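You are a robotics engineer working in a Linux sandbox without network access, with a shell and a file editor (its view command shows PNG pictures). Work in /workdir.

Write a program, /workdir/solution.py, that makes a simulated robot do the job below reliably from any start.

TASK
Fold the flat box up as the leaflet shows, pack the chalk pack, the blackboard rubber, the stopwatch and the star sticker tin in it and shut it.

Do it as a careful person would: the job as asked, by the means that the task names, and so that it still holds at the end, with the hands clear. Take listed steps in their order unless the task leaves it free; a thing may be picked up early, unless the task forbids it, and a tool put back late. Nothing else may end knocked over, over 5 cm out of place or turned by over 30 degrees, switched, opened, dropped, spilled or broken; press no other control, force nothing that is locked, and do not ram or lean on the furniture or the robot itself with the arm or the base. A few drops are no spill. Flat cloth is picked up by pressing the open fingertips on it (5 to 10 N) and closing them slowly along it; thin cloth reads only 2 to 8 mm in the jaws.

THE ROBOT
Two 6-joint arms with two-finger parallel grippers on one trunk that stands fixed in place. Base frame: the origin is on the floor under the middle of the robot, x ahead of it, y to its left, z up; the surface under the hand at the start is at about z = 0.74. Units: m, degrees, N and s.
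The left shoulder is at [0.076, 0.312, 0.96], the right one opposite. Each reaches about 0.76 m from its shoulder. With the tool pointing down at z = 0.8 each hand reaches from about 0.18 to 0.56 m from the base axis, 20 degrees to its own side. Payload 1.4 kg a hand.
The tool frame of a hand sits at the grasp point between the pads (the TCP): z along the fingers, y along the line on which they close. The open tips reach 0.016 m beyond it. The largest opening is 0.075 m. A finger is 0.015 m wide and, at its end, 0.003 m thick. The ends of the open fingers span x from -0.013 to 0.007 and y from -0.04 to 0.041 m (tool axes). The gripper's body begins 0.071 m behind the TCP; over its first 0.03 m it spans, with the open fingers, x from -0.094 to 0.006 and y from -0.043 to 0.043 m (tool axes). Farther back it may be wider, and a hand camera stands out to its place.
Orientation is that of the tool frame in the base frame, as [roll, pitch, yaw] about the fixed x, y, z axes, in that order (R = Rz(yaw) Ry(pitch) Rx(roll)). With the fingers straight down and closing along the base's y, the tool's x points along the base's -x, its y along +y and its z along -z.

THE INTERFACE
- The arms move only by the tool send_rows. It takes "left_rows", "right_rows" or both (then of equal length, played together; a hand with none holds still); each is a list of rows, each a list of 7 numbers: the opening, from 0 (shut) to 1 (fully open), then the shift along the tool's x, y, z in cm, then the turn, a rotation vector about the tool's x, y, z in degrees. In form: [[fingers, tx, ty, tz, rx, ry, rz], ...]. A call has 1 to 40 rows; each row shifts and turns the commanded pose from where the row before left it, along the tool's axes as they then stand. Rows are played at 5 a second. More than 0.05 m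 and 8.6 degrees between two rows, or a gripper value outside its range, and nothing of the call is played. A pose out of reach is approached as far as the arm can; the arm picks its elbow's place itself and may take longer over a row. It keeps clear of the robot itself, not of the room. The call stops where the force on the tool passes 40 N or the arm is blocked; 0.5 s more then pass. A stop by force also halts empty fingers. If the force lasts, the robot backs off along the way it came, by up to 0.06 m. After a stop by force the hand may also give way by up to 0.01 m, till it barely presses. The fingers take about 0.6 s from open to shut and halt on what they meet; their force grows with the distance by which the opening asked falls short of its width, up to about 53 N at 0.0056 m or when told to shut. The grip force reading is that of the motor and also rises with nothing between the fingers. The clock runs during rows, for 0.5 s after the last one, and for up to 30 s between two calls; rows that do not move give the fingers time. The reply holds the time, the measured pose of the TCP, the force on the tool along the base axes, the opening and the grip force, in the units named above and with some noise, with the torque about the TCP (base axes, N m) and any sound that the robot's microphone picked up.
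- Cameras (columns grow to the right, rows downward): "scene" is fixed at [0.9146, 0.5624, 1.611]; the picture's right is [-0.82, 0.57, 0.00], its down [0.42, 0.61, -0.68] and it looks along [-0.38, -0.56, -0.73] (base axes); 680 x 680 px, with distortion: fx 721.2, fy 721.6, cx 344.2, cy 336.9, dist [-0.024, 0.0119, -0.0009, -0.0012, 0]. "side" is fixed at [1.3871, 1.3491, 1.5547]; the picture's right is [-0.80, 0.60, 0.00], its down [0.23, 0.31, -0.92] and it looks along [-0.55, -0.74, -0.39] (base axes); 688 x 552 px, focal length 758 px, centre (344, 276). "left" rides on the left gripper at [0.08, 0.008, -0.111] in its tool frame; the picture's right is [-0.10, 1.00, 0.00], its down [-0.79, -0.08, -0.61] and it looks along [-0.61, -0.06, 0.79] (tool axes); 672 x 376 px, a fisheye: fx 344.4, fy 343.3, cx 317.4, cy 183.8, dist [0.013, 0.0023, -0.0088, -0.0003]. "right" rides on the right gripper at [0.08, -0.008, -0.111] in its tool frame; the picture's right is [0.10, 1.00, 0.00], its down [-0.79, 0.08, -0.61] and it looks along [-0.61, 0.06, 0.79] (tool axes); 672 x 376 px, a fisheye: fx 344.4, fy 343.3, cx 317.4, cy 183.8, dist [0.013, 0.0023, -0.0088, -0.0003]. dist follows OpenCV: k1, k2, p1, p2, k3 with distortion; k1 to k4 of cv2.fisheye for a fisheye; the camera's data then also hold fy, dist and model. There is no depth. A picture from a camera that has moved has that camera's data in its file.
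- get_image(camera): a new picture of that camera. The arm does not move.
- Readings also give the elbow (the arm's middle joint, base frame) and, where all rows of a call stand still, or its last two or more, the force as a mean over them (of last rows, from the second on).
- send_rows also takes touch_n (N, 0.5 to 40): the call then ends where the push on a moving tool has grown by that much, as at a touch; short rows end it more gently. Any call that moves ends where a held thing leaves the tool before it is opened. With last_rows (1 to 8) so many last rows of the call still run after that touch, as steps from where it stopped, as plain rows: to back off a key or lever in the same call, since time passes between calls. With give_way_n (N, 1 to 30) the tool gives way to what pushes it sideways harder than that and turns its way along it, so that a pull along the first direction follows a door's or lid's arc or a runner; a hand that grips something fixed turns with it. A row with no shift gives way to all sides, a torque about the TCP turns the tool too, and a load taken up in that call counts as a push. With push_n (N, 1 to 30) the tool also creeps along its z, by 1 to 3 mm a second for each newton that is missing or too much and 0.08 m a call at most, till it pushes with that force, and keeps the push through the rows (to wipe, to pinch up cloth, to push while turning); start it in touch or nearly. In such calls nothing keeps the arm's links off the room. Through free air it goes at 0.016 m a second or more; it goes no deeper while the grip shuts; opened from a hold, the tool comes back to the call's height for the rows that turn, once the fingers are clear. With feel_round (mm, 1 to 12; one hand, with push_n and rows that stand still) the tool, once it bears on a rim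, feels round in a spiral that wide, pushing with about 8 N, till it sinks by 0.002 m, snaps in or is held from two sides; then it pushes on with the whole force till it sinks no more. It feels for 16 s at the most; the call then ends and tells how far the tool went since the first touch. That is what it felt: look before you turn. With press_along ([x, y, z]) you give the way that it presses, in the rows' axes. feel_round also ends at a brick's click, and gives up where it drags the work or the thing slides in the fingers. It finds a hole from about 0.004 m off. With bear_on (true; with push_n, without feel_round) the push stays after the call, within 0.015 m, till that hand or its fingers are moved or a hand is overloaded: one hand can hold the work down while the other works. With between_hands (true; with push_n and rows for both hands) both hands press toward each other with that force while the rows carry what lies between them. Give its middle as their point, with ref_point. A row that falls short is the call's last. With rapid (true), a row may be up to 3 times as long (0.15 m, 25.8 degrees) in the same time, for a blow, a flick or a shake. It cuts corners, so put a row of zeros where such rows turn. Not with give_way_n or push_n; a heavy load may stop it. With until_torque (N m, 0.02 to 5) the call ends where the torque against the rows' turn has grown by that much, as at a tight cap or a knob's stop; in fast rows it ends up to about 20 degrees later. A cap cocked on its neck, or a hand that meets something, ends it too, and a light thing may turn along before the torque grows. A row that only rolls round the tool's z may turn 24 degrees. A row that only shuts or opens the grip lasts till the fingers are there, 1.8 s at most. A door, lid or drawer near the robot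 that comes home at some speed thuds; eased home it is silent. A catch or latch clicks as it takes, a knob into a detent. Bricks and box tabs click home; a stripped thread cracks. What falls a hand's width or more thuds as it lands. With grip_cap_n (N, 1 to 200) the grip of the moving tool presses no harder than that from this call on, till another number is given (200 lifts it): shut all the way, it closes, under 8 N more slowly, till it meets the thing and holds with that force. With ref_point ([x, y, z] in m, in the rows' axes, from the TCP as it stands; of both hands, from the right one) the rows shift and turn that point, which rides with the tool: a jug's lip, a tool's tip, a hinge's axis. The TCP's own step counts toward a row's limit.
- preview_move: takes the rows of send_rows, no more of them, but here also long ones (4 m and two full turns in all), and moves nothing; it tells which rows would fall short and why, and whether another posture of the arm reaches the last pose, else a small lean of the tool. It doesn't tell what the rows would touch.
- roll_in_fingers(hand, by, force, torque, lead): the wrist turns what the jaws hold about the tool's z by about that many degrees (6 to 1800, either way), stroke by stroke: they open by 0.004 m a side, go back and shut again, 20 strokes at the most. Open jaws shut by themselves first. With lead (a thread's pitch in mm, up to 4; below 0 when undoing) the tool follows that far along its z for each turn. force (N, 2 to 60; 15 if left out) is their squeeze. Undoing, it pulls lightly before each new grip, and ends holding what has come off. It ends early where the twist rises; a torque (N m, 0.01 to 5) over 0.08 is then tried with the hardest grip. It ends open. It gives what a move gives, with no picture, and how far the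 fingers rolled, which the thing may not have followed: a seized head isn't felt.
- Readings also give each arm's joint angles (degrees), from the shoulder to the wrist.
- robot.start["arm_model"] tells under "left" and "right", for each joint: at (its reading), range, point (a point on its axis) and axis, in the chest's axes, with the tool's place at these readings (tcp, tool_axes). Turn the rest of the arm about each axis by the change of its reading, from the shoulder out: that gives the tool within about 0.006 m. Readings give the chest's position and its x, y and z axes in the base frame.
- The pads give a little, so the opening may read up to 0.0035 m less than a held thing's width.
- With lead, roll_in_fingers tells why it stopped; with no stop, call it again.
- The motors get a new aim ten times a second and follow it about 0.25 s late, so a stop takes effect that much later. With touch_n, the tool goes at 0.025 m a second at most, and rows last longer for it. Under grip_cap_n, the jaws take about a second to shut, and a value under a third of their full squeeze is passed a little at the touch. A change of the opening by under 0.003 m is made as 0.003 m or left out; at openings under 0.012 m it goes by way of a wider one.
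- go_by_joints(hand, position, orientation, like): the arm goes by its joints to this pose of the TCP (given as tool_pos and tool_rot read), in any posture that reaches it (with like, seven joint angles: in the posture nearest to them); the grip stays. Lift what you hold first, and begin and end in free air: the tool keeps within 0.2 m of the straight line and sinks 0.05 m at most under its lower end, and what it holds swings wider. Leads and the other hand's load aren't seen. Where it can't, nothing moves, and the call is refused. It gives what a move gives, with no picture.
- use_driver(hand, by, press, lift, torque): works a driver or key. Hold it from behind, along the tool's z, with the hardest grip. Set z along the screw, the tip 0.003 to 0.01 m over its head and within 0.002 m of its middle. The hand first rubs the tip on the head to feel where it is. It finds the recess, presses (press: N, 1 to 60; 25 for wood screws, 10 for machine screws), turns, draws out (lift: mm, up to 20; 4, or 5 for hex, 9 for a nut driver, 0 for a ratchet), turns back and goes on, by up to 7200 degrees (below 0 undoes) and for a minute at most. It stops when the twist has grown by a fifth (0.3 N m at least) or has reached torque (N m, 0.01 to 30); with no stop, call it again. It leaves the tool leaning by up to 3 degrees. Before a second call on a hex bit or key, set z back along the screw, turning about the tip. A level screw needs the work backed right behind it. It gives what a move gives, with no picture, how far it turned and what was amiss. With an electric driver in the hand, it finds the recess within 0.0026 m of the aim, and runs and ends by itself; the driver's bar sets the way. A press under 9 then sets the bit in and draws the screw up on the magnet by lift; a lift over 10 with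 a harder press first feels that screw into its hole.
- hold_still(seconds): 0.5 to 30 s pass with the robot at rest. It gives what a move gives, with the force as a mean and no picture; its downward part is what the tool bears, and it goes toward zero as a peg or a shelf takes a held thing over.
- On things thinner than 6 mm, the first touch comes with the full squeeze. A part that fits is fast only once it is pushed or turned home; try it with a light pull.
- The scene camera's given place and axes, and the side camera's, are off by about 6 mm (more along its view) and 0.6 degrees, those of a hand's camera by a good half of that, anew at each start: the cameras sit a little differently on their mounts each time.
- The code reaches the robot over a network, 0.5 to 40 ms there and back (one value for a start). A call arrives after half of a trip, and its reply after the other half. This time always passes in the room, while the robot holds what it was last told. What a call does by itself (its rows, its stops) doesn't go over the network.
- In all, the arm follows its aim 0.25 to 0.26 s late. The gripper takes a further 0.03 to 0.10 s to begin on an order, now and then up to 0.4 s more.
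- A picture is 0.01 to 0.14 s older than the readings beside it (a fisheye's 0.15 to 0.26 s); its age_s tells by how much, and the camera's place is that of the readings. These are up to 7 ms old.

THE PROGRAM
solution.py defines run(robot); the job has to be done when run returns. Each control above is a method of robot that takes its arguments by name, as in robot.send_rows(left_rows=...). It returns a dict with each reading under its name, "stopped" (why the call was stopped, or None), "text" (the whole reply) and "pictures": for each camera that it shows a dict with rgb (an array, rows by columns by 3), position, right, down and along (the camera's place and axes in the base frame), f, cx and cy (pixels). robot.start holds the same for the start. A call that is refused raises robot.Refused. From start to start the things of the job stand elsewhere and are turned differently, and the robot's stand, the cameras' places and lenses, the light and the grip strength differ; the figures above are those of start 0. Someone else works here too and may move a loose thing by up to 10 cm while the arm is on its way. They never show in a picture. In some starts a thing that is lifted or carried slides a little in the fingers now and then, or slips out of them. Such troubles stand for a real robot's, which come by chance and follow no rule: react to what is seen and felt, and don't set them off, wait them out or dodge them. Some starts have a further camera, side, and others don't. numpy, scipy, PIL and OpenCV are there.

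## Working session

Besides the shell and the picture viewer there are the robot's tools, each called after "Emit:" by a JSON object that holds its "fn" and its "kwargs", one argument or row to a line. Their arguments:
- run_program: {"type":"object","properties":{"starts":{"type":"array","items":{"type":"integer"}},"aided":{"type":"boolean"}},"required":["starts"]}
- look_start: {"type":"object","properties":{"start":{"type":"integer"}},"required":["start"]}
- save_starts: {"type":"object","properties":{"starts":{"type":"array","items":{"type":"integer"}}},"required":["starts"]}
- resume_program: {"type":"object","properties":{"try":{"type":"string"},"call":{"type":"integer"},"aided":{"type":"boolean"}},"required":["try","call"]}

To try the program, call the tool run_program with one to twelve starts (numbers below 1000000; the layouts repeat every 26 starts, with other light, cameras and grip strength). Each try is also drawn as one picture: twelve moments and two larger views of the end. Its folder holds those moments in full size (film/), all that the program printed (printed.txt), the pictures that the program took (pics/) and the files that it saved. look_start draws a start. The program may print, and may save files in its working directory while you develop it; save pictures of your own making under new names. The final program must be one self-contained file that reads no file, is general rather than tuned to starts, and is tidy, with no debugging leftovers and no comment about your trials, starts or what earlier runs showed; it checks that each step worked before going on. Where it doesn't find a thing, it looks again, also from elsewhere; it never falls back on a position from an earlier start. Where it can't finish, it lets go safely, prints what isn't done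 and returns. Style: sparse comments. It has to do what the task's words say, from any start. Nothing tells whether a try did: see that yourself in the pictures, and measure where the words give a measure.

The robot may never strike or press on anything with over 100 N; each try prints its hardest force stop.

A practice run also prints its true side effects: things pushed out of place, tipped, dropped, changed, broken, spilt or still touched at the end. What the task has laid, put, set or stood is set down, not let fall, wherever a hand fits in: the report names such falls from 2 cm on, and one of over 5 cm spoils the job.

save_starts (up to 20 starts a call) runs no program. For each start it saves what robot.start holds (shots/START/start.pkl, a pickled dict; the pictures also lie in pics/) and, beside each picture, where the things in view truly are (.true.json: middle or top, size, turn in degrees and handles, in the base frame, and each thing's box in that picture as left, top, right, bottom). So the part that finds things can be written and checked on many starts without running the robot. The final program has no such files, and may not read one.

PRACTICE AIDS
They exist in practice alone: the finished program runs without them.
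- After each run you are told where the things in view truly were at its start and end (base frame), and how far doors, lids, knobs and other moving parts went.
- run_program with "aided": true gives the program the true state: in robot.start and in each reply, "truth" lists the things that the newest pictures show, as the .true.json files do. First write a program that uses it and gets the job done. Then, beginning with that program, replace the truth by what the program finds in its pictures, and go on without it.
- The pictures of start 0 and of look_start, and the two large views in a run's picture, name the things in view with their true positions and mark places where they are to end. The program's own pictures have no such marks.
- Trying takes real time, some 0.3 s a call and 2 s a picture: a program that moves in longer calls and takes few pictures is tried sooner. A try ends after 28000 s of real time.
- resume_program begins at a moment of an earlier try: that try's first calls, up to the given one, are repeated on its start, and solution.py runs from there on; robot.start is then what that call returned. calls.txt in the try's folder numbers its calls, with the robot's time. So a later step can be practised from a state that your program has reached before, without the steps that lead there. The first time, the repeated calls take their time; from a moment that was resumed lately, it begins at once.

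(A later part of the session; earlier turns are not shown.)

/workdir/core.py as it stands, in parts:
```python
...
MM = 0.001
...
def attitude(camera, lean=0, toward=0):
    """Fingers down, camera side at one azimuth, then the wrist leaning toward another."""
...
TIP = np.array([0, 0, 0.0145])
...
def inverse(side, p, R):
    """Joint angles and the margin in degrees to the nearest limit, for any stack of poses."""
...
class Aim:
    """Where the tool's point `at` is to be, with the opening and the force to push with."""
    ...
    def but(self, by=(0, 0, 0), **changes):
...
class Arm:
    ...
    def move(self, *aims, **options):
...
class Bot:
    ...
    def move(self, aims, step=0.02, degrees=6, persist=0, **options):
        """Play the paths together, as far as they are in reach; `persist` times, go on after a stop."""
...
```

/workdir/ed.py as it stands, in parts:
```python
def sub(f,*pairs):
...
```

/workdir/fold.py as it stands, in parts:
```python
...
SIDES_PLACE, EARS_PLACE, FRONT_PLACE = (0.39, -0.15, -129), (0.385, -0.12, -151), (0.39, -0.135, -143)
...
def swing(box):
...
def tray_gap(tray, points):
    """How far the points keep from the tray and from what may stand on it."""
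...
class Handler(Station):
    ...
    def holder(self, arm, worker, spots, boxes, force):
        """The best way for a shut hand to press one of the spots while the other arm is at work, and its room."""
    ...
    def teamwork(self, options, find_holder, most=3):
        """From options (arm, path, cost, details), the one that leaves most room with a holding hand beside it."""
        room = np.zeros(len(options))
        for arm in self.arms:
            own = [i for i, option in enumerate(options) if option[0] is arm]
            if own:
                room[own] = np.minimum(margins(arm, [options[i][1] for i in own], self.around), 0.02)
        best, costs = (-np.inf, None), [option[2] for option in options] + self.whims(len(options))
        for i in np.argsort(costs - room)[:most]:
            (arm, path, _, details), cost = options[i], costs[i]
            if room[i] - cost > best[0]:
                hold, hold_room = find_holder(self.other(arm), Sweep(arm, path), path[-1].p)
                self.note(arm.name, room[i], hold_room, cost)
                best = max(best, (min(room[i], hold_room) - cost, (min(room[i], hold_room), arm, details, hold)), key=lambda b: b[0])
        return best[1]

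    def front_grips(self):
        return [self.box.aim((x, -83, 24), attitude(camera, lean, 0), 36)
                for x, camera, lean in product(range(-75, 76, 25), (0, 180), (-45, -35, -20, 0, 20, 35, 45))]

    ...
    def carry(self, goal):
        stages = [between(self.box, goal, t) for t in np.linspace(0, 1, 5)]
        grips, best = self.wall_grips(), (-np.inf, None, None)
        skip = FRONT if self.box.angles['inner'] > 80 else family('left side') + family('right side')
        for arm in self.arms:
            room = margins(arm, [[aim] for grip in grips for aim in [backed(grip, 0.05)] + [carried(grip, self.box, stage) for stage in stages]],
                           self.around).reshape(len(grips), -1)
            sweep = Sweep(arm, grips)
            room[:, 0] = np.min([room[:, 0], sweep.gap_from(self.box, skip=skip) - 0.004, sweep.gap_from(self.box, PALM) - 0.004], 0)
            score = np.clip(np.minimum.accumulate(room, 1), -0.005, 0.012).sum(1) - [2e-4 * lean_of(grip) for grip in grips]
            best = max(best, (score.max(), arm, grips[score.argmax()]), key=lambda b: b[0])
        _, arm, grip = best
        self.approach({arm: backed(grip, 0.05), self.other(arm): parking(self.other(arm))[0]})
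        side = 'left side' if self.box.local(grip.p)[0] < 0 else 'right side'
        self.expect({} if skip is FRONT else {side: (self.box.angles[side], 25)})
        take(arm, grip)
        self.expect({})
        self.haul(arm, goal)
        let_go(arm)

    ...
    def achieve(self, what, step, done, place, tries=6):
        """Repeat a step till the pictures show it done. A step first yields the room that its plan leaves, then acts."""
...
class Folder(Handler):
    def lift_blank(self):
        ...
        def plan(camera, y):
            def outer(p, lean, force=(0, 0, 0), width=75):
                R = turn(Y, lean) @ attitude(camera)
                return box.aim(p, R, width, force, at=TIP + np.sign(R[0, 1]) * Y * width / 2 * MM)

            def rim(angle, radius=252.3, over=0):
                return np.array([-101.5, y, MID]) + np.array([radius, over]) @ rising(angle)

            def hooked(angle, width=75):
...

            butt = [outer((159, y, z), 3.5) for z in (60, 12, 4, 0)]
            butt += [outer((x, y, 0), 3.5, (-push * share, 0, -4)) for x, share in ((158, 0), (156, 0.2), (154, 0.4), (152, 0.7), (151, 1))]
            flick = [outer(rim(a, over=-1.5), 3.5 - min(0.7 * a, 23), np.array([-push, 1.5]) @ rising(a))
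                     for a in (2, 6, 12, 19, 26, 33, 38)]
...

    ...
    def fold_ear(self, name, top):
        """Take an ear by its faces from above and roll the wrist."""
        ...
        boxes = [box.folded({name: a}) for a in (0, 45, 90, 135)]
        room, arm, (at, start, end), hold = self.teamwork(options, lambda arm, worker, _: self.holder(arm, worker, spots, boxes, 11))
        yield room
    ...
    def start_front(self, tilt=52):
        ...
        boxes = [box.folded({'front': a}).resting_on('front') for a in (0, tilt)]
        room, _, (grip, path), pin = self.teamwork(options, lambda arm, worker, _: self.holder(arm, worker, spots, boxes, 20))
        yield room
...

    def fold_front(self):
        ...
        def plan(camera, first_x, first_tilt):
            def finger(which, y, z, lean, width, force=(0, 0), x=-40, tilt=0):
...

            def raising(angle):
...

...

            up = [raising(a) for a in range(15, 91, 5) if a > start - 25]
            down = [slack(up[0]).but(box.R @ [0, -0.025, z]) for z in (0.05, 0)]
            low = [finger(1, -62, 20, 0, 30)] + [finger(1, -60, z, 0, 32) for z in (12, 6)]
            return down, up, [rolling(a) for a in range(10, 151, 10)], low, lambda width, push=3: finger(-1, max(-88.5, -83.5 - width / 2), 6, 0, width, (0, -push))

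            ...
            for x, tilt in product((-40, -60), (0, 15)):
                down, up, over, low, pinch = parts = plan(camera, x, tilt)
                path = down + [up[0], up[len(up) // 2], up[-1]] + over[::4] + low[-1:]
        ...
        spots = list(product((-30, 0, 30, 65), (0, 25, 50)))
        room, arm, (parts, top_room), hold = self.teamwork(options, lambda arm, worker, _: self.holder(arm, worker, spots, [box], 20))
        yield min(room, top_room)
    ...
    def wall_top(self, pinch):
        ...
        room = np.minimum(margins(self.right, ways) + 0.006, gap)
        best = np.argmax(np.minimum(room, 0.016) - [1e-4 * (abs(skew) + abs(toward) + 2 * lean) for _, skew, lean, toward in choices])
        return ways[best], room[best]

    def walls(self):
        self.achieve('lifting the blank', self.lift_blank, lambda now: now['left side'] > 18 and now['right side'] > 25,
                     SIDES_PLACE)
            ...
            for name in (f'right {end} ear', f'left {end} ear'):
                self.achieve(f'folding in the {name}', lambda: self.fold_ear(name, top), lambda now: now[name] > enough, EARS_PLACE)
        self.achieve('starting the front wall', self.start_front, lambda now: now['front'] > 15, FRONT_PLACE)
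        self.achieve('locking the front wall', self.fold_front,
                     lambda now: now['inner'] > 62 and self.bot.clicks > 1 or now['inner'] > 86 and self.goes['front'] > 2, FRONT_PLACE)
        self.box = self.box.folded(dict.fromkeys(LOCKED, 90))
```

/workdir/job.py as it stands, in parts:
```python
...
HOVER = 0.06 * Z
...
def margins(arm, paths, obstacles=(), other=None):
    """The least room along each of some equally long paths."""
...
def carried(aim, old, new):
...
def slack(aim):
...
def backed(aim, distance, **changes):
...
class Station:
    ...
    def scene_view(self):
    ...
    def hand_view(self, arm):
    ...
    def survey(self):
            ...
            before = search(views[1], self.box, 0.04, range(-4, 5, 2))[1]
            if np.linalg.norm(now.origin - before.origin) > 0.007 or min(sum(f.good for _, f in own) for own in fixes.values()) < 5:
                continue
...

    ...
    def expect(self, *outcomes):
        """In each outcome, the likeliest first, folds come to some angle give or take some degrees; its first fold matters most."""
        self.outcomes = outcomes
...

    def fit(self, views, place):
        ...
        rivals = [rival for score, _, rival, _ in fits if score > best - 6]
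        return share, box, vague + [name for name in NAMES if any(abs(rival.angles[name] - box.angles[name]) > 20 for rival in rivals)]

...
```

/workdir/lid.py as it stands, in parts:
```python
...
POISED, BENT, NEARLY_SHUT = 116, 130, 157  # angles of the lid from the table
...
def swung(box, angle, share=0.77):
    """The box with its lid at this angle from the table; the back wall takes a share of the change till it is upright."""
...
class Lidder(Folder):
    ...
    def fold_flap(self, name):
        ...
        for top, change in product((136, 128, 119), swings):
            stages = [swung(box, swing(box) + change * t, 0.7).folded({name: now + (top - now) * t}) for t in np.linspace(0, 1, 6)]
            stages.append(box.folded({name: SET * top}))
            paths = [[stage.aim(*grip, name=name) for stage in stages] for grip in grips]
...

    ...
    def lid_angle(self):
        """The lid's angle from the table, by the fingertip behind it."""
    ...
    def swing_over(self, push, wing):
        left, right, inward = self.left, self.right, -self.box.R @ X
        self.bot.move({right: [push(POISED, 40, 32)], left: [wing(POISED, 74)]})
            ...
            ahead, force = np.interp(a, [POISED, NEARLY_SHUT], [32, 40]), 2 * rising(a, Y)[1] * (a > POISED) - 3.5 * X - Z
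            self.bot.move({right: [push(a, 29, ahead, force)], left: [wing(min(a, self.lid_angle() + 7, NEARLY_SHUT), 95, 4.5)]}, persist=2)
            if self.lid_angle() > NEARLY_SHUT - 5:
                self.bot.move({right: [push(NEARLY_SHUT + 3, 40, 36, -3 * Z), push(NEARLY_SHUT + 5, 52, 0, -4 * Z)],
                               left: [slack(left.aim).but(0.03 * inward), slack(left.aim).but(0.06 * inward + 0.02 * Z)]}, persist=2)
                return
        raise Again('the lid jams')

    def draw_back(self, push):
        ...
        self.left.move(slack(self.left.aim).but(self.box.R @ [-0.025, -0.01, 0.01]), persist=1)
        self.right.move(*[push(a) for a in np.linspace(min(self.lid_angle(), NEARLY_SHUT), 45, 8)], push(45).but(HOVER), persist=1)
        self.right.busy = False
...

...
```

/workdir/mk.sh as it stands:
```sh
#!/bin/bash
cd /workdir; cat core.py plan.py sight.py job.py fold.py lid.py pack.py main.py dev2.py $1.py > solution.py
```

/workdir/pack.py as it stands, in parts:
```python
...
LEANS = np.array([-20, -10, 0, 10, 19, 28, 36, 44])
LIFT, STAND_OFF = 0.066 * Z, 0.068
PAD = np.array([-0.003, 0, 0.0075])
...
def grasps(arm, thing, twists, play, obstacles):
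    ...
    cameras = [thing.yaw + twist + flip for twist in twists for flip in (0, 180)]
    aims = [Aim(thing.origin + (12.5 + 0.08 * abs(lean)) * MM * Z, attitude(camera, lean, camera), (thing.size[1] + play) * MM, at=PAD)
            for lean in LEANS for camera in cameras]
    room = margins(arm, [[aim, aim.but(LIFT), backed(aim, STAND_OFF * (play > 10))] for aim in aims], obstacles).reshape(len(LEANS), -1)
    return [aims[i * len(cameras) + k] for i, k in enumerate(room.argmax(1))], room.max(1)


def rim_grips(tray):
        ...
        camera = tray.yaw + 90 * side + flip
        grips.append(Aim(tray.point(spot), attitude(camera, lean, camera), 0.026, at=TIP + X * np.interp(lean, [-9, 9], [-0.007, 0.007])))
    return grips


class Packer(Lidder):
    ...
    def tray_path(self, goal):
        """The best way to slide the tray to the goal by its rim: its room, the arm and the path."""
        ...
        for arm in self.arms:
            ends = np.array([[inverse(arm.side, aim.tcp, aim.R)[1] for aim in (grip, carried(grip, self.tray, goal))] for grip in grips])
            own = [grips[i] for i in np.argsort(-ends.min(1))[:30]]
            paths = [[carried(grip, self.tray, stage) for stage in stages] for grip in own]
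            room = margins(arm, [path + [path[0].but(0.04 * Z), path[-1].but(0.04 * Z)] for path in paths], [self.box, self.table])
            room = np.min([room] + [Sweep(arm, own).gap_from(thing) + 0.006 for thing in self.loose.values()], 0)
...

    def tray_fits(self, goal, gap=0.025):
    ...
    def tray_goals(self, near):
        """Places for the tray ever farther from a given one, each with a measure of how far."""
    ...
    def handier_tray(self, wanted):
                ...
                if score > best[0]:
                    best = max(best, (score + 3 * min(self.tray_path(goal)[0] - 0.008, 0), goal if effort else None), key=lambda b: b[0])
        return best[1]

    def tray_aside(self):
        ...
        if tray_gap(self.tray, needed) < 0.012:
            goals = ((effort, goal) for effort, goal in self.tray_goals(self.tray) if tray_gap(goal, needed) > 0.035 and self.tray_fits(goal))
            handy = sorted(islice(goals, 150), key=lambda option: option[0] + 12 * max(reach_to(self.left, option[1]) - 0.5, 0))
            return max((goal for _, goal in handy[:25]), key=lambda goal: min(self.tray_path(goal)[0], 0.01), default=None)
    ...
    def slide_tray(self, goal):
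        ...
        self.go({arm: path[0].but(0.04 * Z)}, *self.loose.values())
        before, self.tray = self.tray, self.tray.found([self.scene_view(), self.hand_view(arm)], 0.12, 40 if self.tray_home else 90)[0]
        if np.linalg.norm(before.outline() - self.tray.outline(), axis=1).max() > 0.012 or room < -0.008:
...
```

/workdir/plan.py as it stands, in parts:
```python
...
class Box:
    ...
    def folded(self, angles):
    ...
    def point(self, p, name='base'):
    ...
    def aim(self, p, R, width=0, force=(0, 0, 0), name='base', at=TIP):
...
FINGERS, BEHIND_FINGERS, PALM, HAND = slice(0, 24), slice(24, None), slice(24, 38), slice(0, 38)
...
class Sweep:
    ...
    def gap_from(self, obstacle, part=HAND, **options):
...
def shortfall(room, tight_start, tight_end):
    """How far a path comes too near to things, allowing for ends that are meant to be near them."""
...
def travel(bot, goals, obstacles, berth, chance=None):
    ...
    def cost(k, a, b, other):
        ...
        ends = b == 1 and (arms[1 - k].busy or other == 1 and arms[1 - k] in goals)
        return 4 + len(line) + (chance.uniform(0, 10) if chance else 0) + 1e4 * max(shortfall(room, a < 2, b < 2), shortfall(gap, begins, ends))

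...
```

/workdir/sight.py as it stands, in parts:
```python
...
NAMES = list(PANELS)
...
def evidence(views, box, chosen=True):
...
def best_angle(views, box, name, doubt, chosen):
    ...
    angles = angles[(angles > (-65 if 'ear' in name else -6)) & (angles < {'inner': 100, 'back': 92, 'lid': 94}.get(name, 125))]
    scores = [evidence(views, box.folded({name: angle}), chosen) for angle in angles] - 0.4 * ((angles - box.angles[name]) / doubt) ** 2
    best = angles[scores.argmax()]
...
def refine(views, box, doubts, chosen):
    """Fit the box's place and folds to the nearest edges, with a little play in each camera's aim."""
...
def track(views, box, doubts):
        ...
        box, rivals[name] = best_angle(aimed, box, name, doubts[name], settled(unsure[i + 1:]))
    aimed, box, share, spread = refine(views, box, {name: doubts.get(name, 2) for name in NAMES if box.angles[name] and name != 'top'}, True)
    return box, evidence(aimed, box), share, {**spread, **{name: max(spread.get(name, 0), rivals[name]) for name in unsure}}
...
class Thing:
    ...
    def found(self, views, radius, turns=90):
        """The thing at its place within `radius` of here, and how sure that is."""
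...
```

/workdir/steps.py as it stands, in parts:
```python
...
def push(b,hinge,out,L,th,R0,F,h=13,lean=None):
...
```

```bash
cd /workdir && cp solution.py /tmp/before.py && python - <<'E'
from ed import sub
sub('plan.py',("        return 4 + len(line) + (chance.uniform(0, 10) if chance else 0) + 1e4 * max(shortfall(room, a < 2, b < 2), shortfall(gap, begins, ends))",
"        lack = max(shortfall(room, a < 2, b < 2), shortfall(gap, begins, ends))\n        return 4 + len(line) + (chance.uniform(0, 10) if chance else 0) + 1e4 * lack"))
sub('sight.py',("    scores = [evidence(views, box.folded({name: angle}), chosen) for angle in angles] - 0.4 * ((angles - box.angles[name]) / doubt) ** 2",
"    surprise = 0.4 * ((angles - box.angles[name]) / doubt) ** 2\n    scores = [evidence(views, box.folded({name: angle}), chosen) for angle in angles] - surprise"),
("    aimed, box, share, spread = refine(views, box, {name: doubts.get(name, 2) for name in NAMES if box.angles[name] and name != 'top'}, True)",
"    folds = {name: doubts.get(name, 2) for name in NAMES if box.angles[name] and name != 'top'}\n    aimed, box, share, spread = refine(views, box, folds, True)"))
sub('job.py',("            if np.linalg.norm(now.origin - before.origin) > 0.007 or min(sum(f.good for _, f in own) for own in fixes.values()) < 5:",
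"            good = min(sum(fix.good for _, fix in own) for own in fixes.values())\n            if np.linalg.norm(now.origin - before.origin) > 0.007 or good < 5:"),
('"""In each outcome, the likeliest first, folds come to some angle give or take some degrees; its first fold matters most."""',
'"""The outcomes, the likeliest first. Each has an angle and a doubt for some folds, the chief one first."""'),
("        return share, box, vague + [name for name in NAMES if any(abs(rival.angles[name] - box.angles[name]) > 20 for rival in rivals)]",
"        disputed = [name for name in NAMES if any(abs(rival.angles[name] - box.angles[name]) > 20 for rival in rivals)]\n        return share, box, vague + disputed"))
sub('fold.py',("                best = max(best, (min(room[i], hold_room) - cost, (min(room[i], hold_room), arm, details, hold)), key=lambda b: b[0])",
"                least = min(room[i], hold_room)\n                best = max(best, (least - cost, (least, arm, details, hold)), key=lambda b: b[0])"),
("""            room = margins(arm, [[aim] for grip in grips for aim in [backed(grip, 0.05)] + [carried(grip, self.box, stage) for stage in stages]],
                           self.around).reshape(len(grips), -1)
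""","""            paths = [[backed(grip, 0.05)] + [carried(grip, self.box, stage) for stage in stages] for grip in grips]
            room = margins(arm, [[aim] for path in paths for aim in path], self.around).reshape(len(grips), -1)
"""),
("            room[:, 0] = np.min([room[:, 0], sweep.gap_from(self.box, skip=skip) - 0.004, sweep.gap_from(self.box, PALM) - 0.004], 0)",
"            gap = np.minimum(sweep.gap_from(self.box, skip=skip), sweep.gap_from(self.box, PALM))\n            room[:, 0] = np.minimum(room[:, 0], gap - 0.004)"),
("            butt += [outer((x, y, 0), 3.5, (-push * share, 0, -4)) for x, share in ((158, 0), (156, 0.2), (154, 0.4), (152, 0.7), (151, 1))]",
"            butt += [outer((x, y, 0), 3.5, (-push * share, 0, -4))\n                     for x, share in ((158, 0), (156, 0.2), (154, 0.4), (152, 0.7), (151, 1))]"),
("        room, arm, (at, start, end), hold = self.teamwork(options, lambda arm, worker, _: self.holder(arm, worker, spots, boxes, 11))",
"        room, arm, (at, start, end), hold = self.with_spot_held(options, spots, boxes, 11)"),
("        room, _, (grip, path), pin = self.teamwork(options, lambda arm, worker, _: self.holder(arm, worker, spots, boxes, 20))",
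"        room, _, (grip, path), pin = self.with_spot_held(options, spots, boxes, 20)"),
("        room, arm, (parts, top_room), hold = self.teamwork(options, lambda arm, worker, _: self.holder(arm, worker, spots, [box], 20))",
"        room, arm, (parts, top_room), hold = self.with_spot_held(options, spots, [box], 20)"),
("    def front_grips(self):\n","""    def with_spot_held(self, options, spots, boxes, force):
        return self.teamwork(options, lambda arm, worker, _: self.holder(arm, worker, spots, boxes, force))

    def front_grips(self):
"""),
("            up = [raising(a) for a in range(15, 91, 5) if a > start - 25]\n","""            def pinch(width, push=3):
                return finger(-1, max(-88.5, -83.5 - width / 2), 6, 0, width, (0, -push))

            up = [raising(a) for a in range(15, 91, 5) if a > start - 25]
"""),
("low, lambda width, push=3: finger(-1, max(-88.5, -83.5 - width / 2), 6, 0, width, (0, -push))","low, pinch"),
("        best = np.argmax(np.minimum(room, 0.016) - [1e-4 * (abs(skew) + abs(toward) + 2 * lean) for _, skew, lean, toward in choices])",
"        costs = [1e-4 * (abs(skew) + abs(toward) + 2 * lean) for _, skew, lean, toward in choices]\n        best = np.argmax(np.minimum(room, 0.016) - costs)"),
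("                self.achieve(f'folding in the {name}', lambda: self.fold_ear(name, top), lambda now: now[name] > enough, EARS_PLACE)",
"                self.achieve(f'folding in the {name}', lambda: self.fold_ear(name, top),\n                             lambda now: now[name] > enough, EARS_PLACE)"),
("""        self.achieve('locking the front wall', self.fold_front,
                     lambda now: now['inner'] > 62 and self.bot.clicks > 1 or now['inner'] > 86 and self.goes['front'] > 2, FRONT_PLACE)
""","""        self.achieve('locking the front wall', self.fold_front, self.is_locked, FRONT_PLACE)
"""),
("    def walls(self):\n","""    def is_locked(self, now):
        return now['inner'] > 62 and self.bot.clicks > 1 or now['inner'] > 86 and self.goes['front'] > 2

    def walls(self):
"""))
sub('lid.py',("            stages = [swung(box, swing(box) + change * t, 0.7).folded({name: now + (top - now) * t}) for t in np.linspace(0, 1, 6)]",
"            stages = [swung(box, swing(box) + change * t, 0.7).folded({name: now + (top - now) * t})\n                      for t in np.linspace(0, 1, 6)]"),
("            self.bot.move({right: [push(a, 29, ahead, force)], left: [wing(min(a, self.lid_angle() + 7, NEARLY_SHUT), 95, 4.5)]}, persist=2)",
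"            level = min(a, self.lid_angle() + 7, NEARLY_SHUT)\n            self.bot.move({right: [push(a, 29, ahead, force)], left: [wing(level, 95, 4.5)]}, persist=2)"),
("""                self.bot.move({right: [push(NEARLY_SHUT + 3, 40, 36, -3 * Z), push(NEARLY_SHUT + 5, 52, 0, -4 * Z)],
                               left: [slack(left.aim).but(0.03 * inward), slack(left.aim).but(0.06 * inward + 0.02 * Z)]}, persist=2)
""","""                away = [slack(left.aim).but(by) for by in (0.03 * outward, 0.06 * outward + 0.02 * Z)]
                onto = [push(NEARLY_SHUT + 3, 40, 36, -3 * Z), push(NEARLY_SHUT + 5, 52, 0, -4 * Z)]
                self.bot.move({right: onto, left: away}, persist=2)
"""),
("left, right, inward = self.left, self.right, -self.box.R @ X","left, right, outward = self.left, self.right, -self.box.R @ X"),
("        self.right.move(*[push(a) for a in np.linspace(min(self.lid_angle(), NEARLY_SHUT), 45, 8)], push(45).but(HOVER), persist=1)",
"        angles = np.linspace(min(self.lid_angle(), NEARLY_SHUT), 45, 8)\n        self.right.move(*[push(a) for a in angles], push(45).but(HOVER), persist=1)"))
sub('pack.py',("""    aims = [Aim(thing.origin + (12.5 + 0.08 * abs(lean)) * MM * Z, attitude(camera, lean, camera), (thing.size[1] + play) * MM, at=PAD)
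""","""    width = (thing.size[1] + play) * MM
    aims = [Aim(thing.origin + (12.5 + 0.08 * abs(lean)) * MM * Z, attitude(camera, lean, camera), width, at=PAD)
"""),
("    room = margins(arm, [[aim, aim.but(LIFT), backed(aim, STAND_OFF * (play > 10))] for aim in aims], obstacles).reshape(len(LEANS), -1)",
"    paths = [[aim, aim.but(LIFT), backed(aim, STAND_OFF * (play > 10))] for aim in aims]\n    room = margins(arm, paths, obstacles).reshape(len(LEANS), -1)"),
("        grips.append(Aim(tray.point(spot), attitude(camera, lean, camera), 0.026, at=TIP + X * np.interp(lean, [-9, 9], [-0.007, 0.007])))",
"        lowest = TIP + X * np.interp(lean, [-9, 9], [-0.007, 0.007])\n        grips.append(Aim(tray.point(spot), attitude(camera, lean, camera), 0.026, at=lowest))"),
("            ends = np.array([[inverse(arm.side, aim.tcp, aim.R)[1] for aim in (grip, carried(grip, self.tray, goal))] for grip in grips])",
"            ends = np.array([[inverse(arm.side, aim.tcp, aim.R)[1] for aim in (grip, carried(grip, self.tray, goal))]\n                             for grip in grips])"),
("            room = margins(arm, [path + [path[0].but(0.04 * Z), path[-1].but(0.04 * Z)] for path in paths], [self.box, self.table])",
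"            whole = [path + [path[0].but(0.04 * Z), path[-1].but(0.04 * Z)] for path in paths]\n            room = margins(arm, whole, [self.box, self.table])"),
("                    best = max(best, (score + 3 * min(self.tray_path(goal)[0] - 0.008, 0), goal if effort else None), key=lambda b: b[0])",
"                    score += 3 * min(self.tray_path(goal)[0] - 0.008, 0)\n                    best = max(best, (score, goal if effort else None), key=lambda b: b[0])"),
("            goals = ((effort, goal) for effort, goal in self.tray_goals(self.tray) if tray_gap(goal, needed) > 0.035 and self.tray_fits(goal))",
"            goals = ((effort, goal) for effort, goal in self.tray_goals(self.tray)\n                     if tray_gap(goal, needed) > 0.035 and self.tray_fits(goal))"),
("        before, self.tray = self.tray, self.tray.found([self.scene_view(), self.hand_view(arm)], 0.12, 40 if self.tray_home else 90)[0]",
"        before, views = self.tray, [self.scene_view(), self.hand_view(arm)]\n        self.tray = before.found(views, 0.12, 40 if self.tray_home else 90)[0]"))
E
python fin.py; python -c "import solution"; awk 'length($0) > 130' solution.py | wc -l; diff /tmp/before.py solution.py | wc -l; mkdir -p bak/fin1; cp core.py plan.py sight.py job.py fold.py lid.py pack.py main.py solution.py bak/fin1/; md5sum solution.py
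```

```text
2535 lines; long: []
0
159
f06e2682f792cb0bf7fc72cb9c820989  solution.py
```

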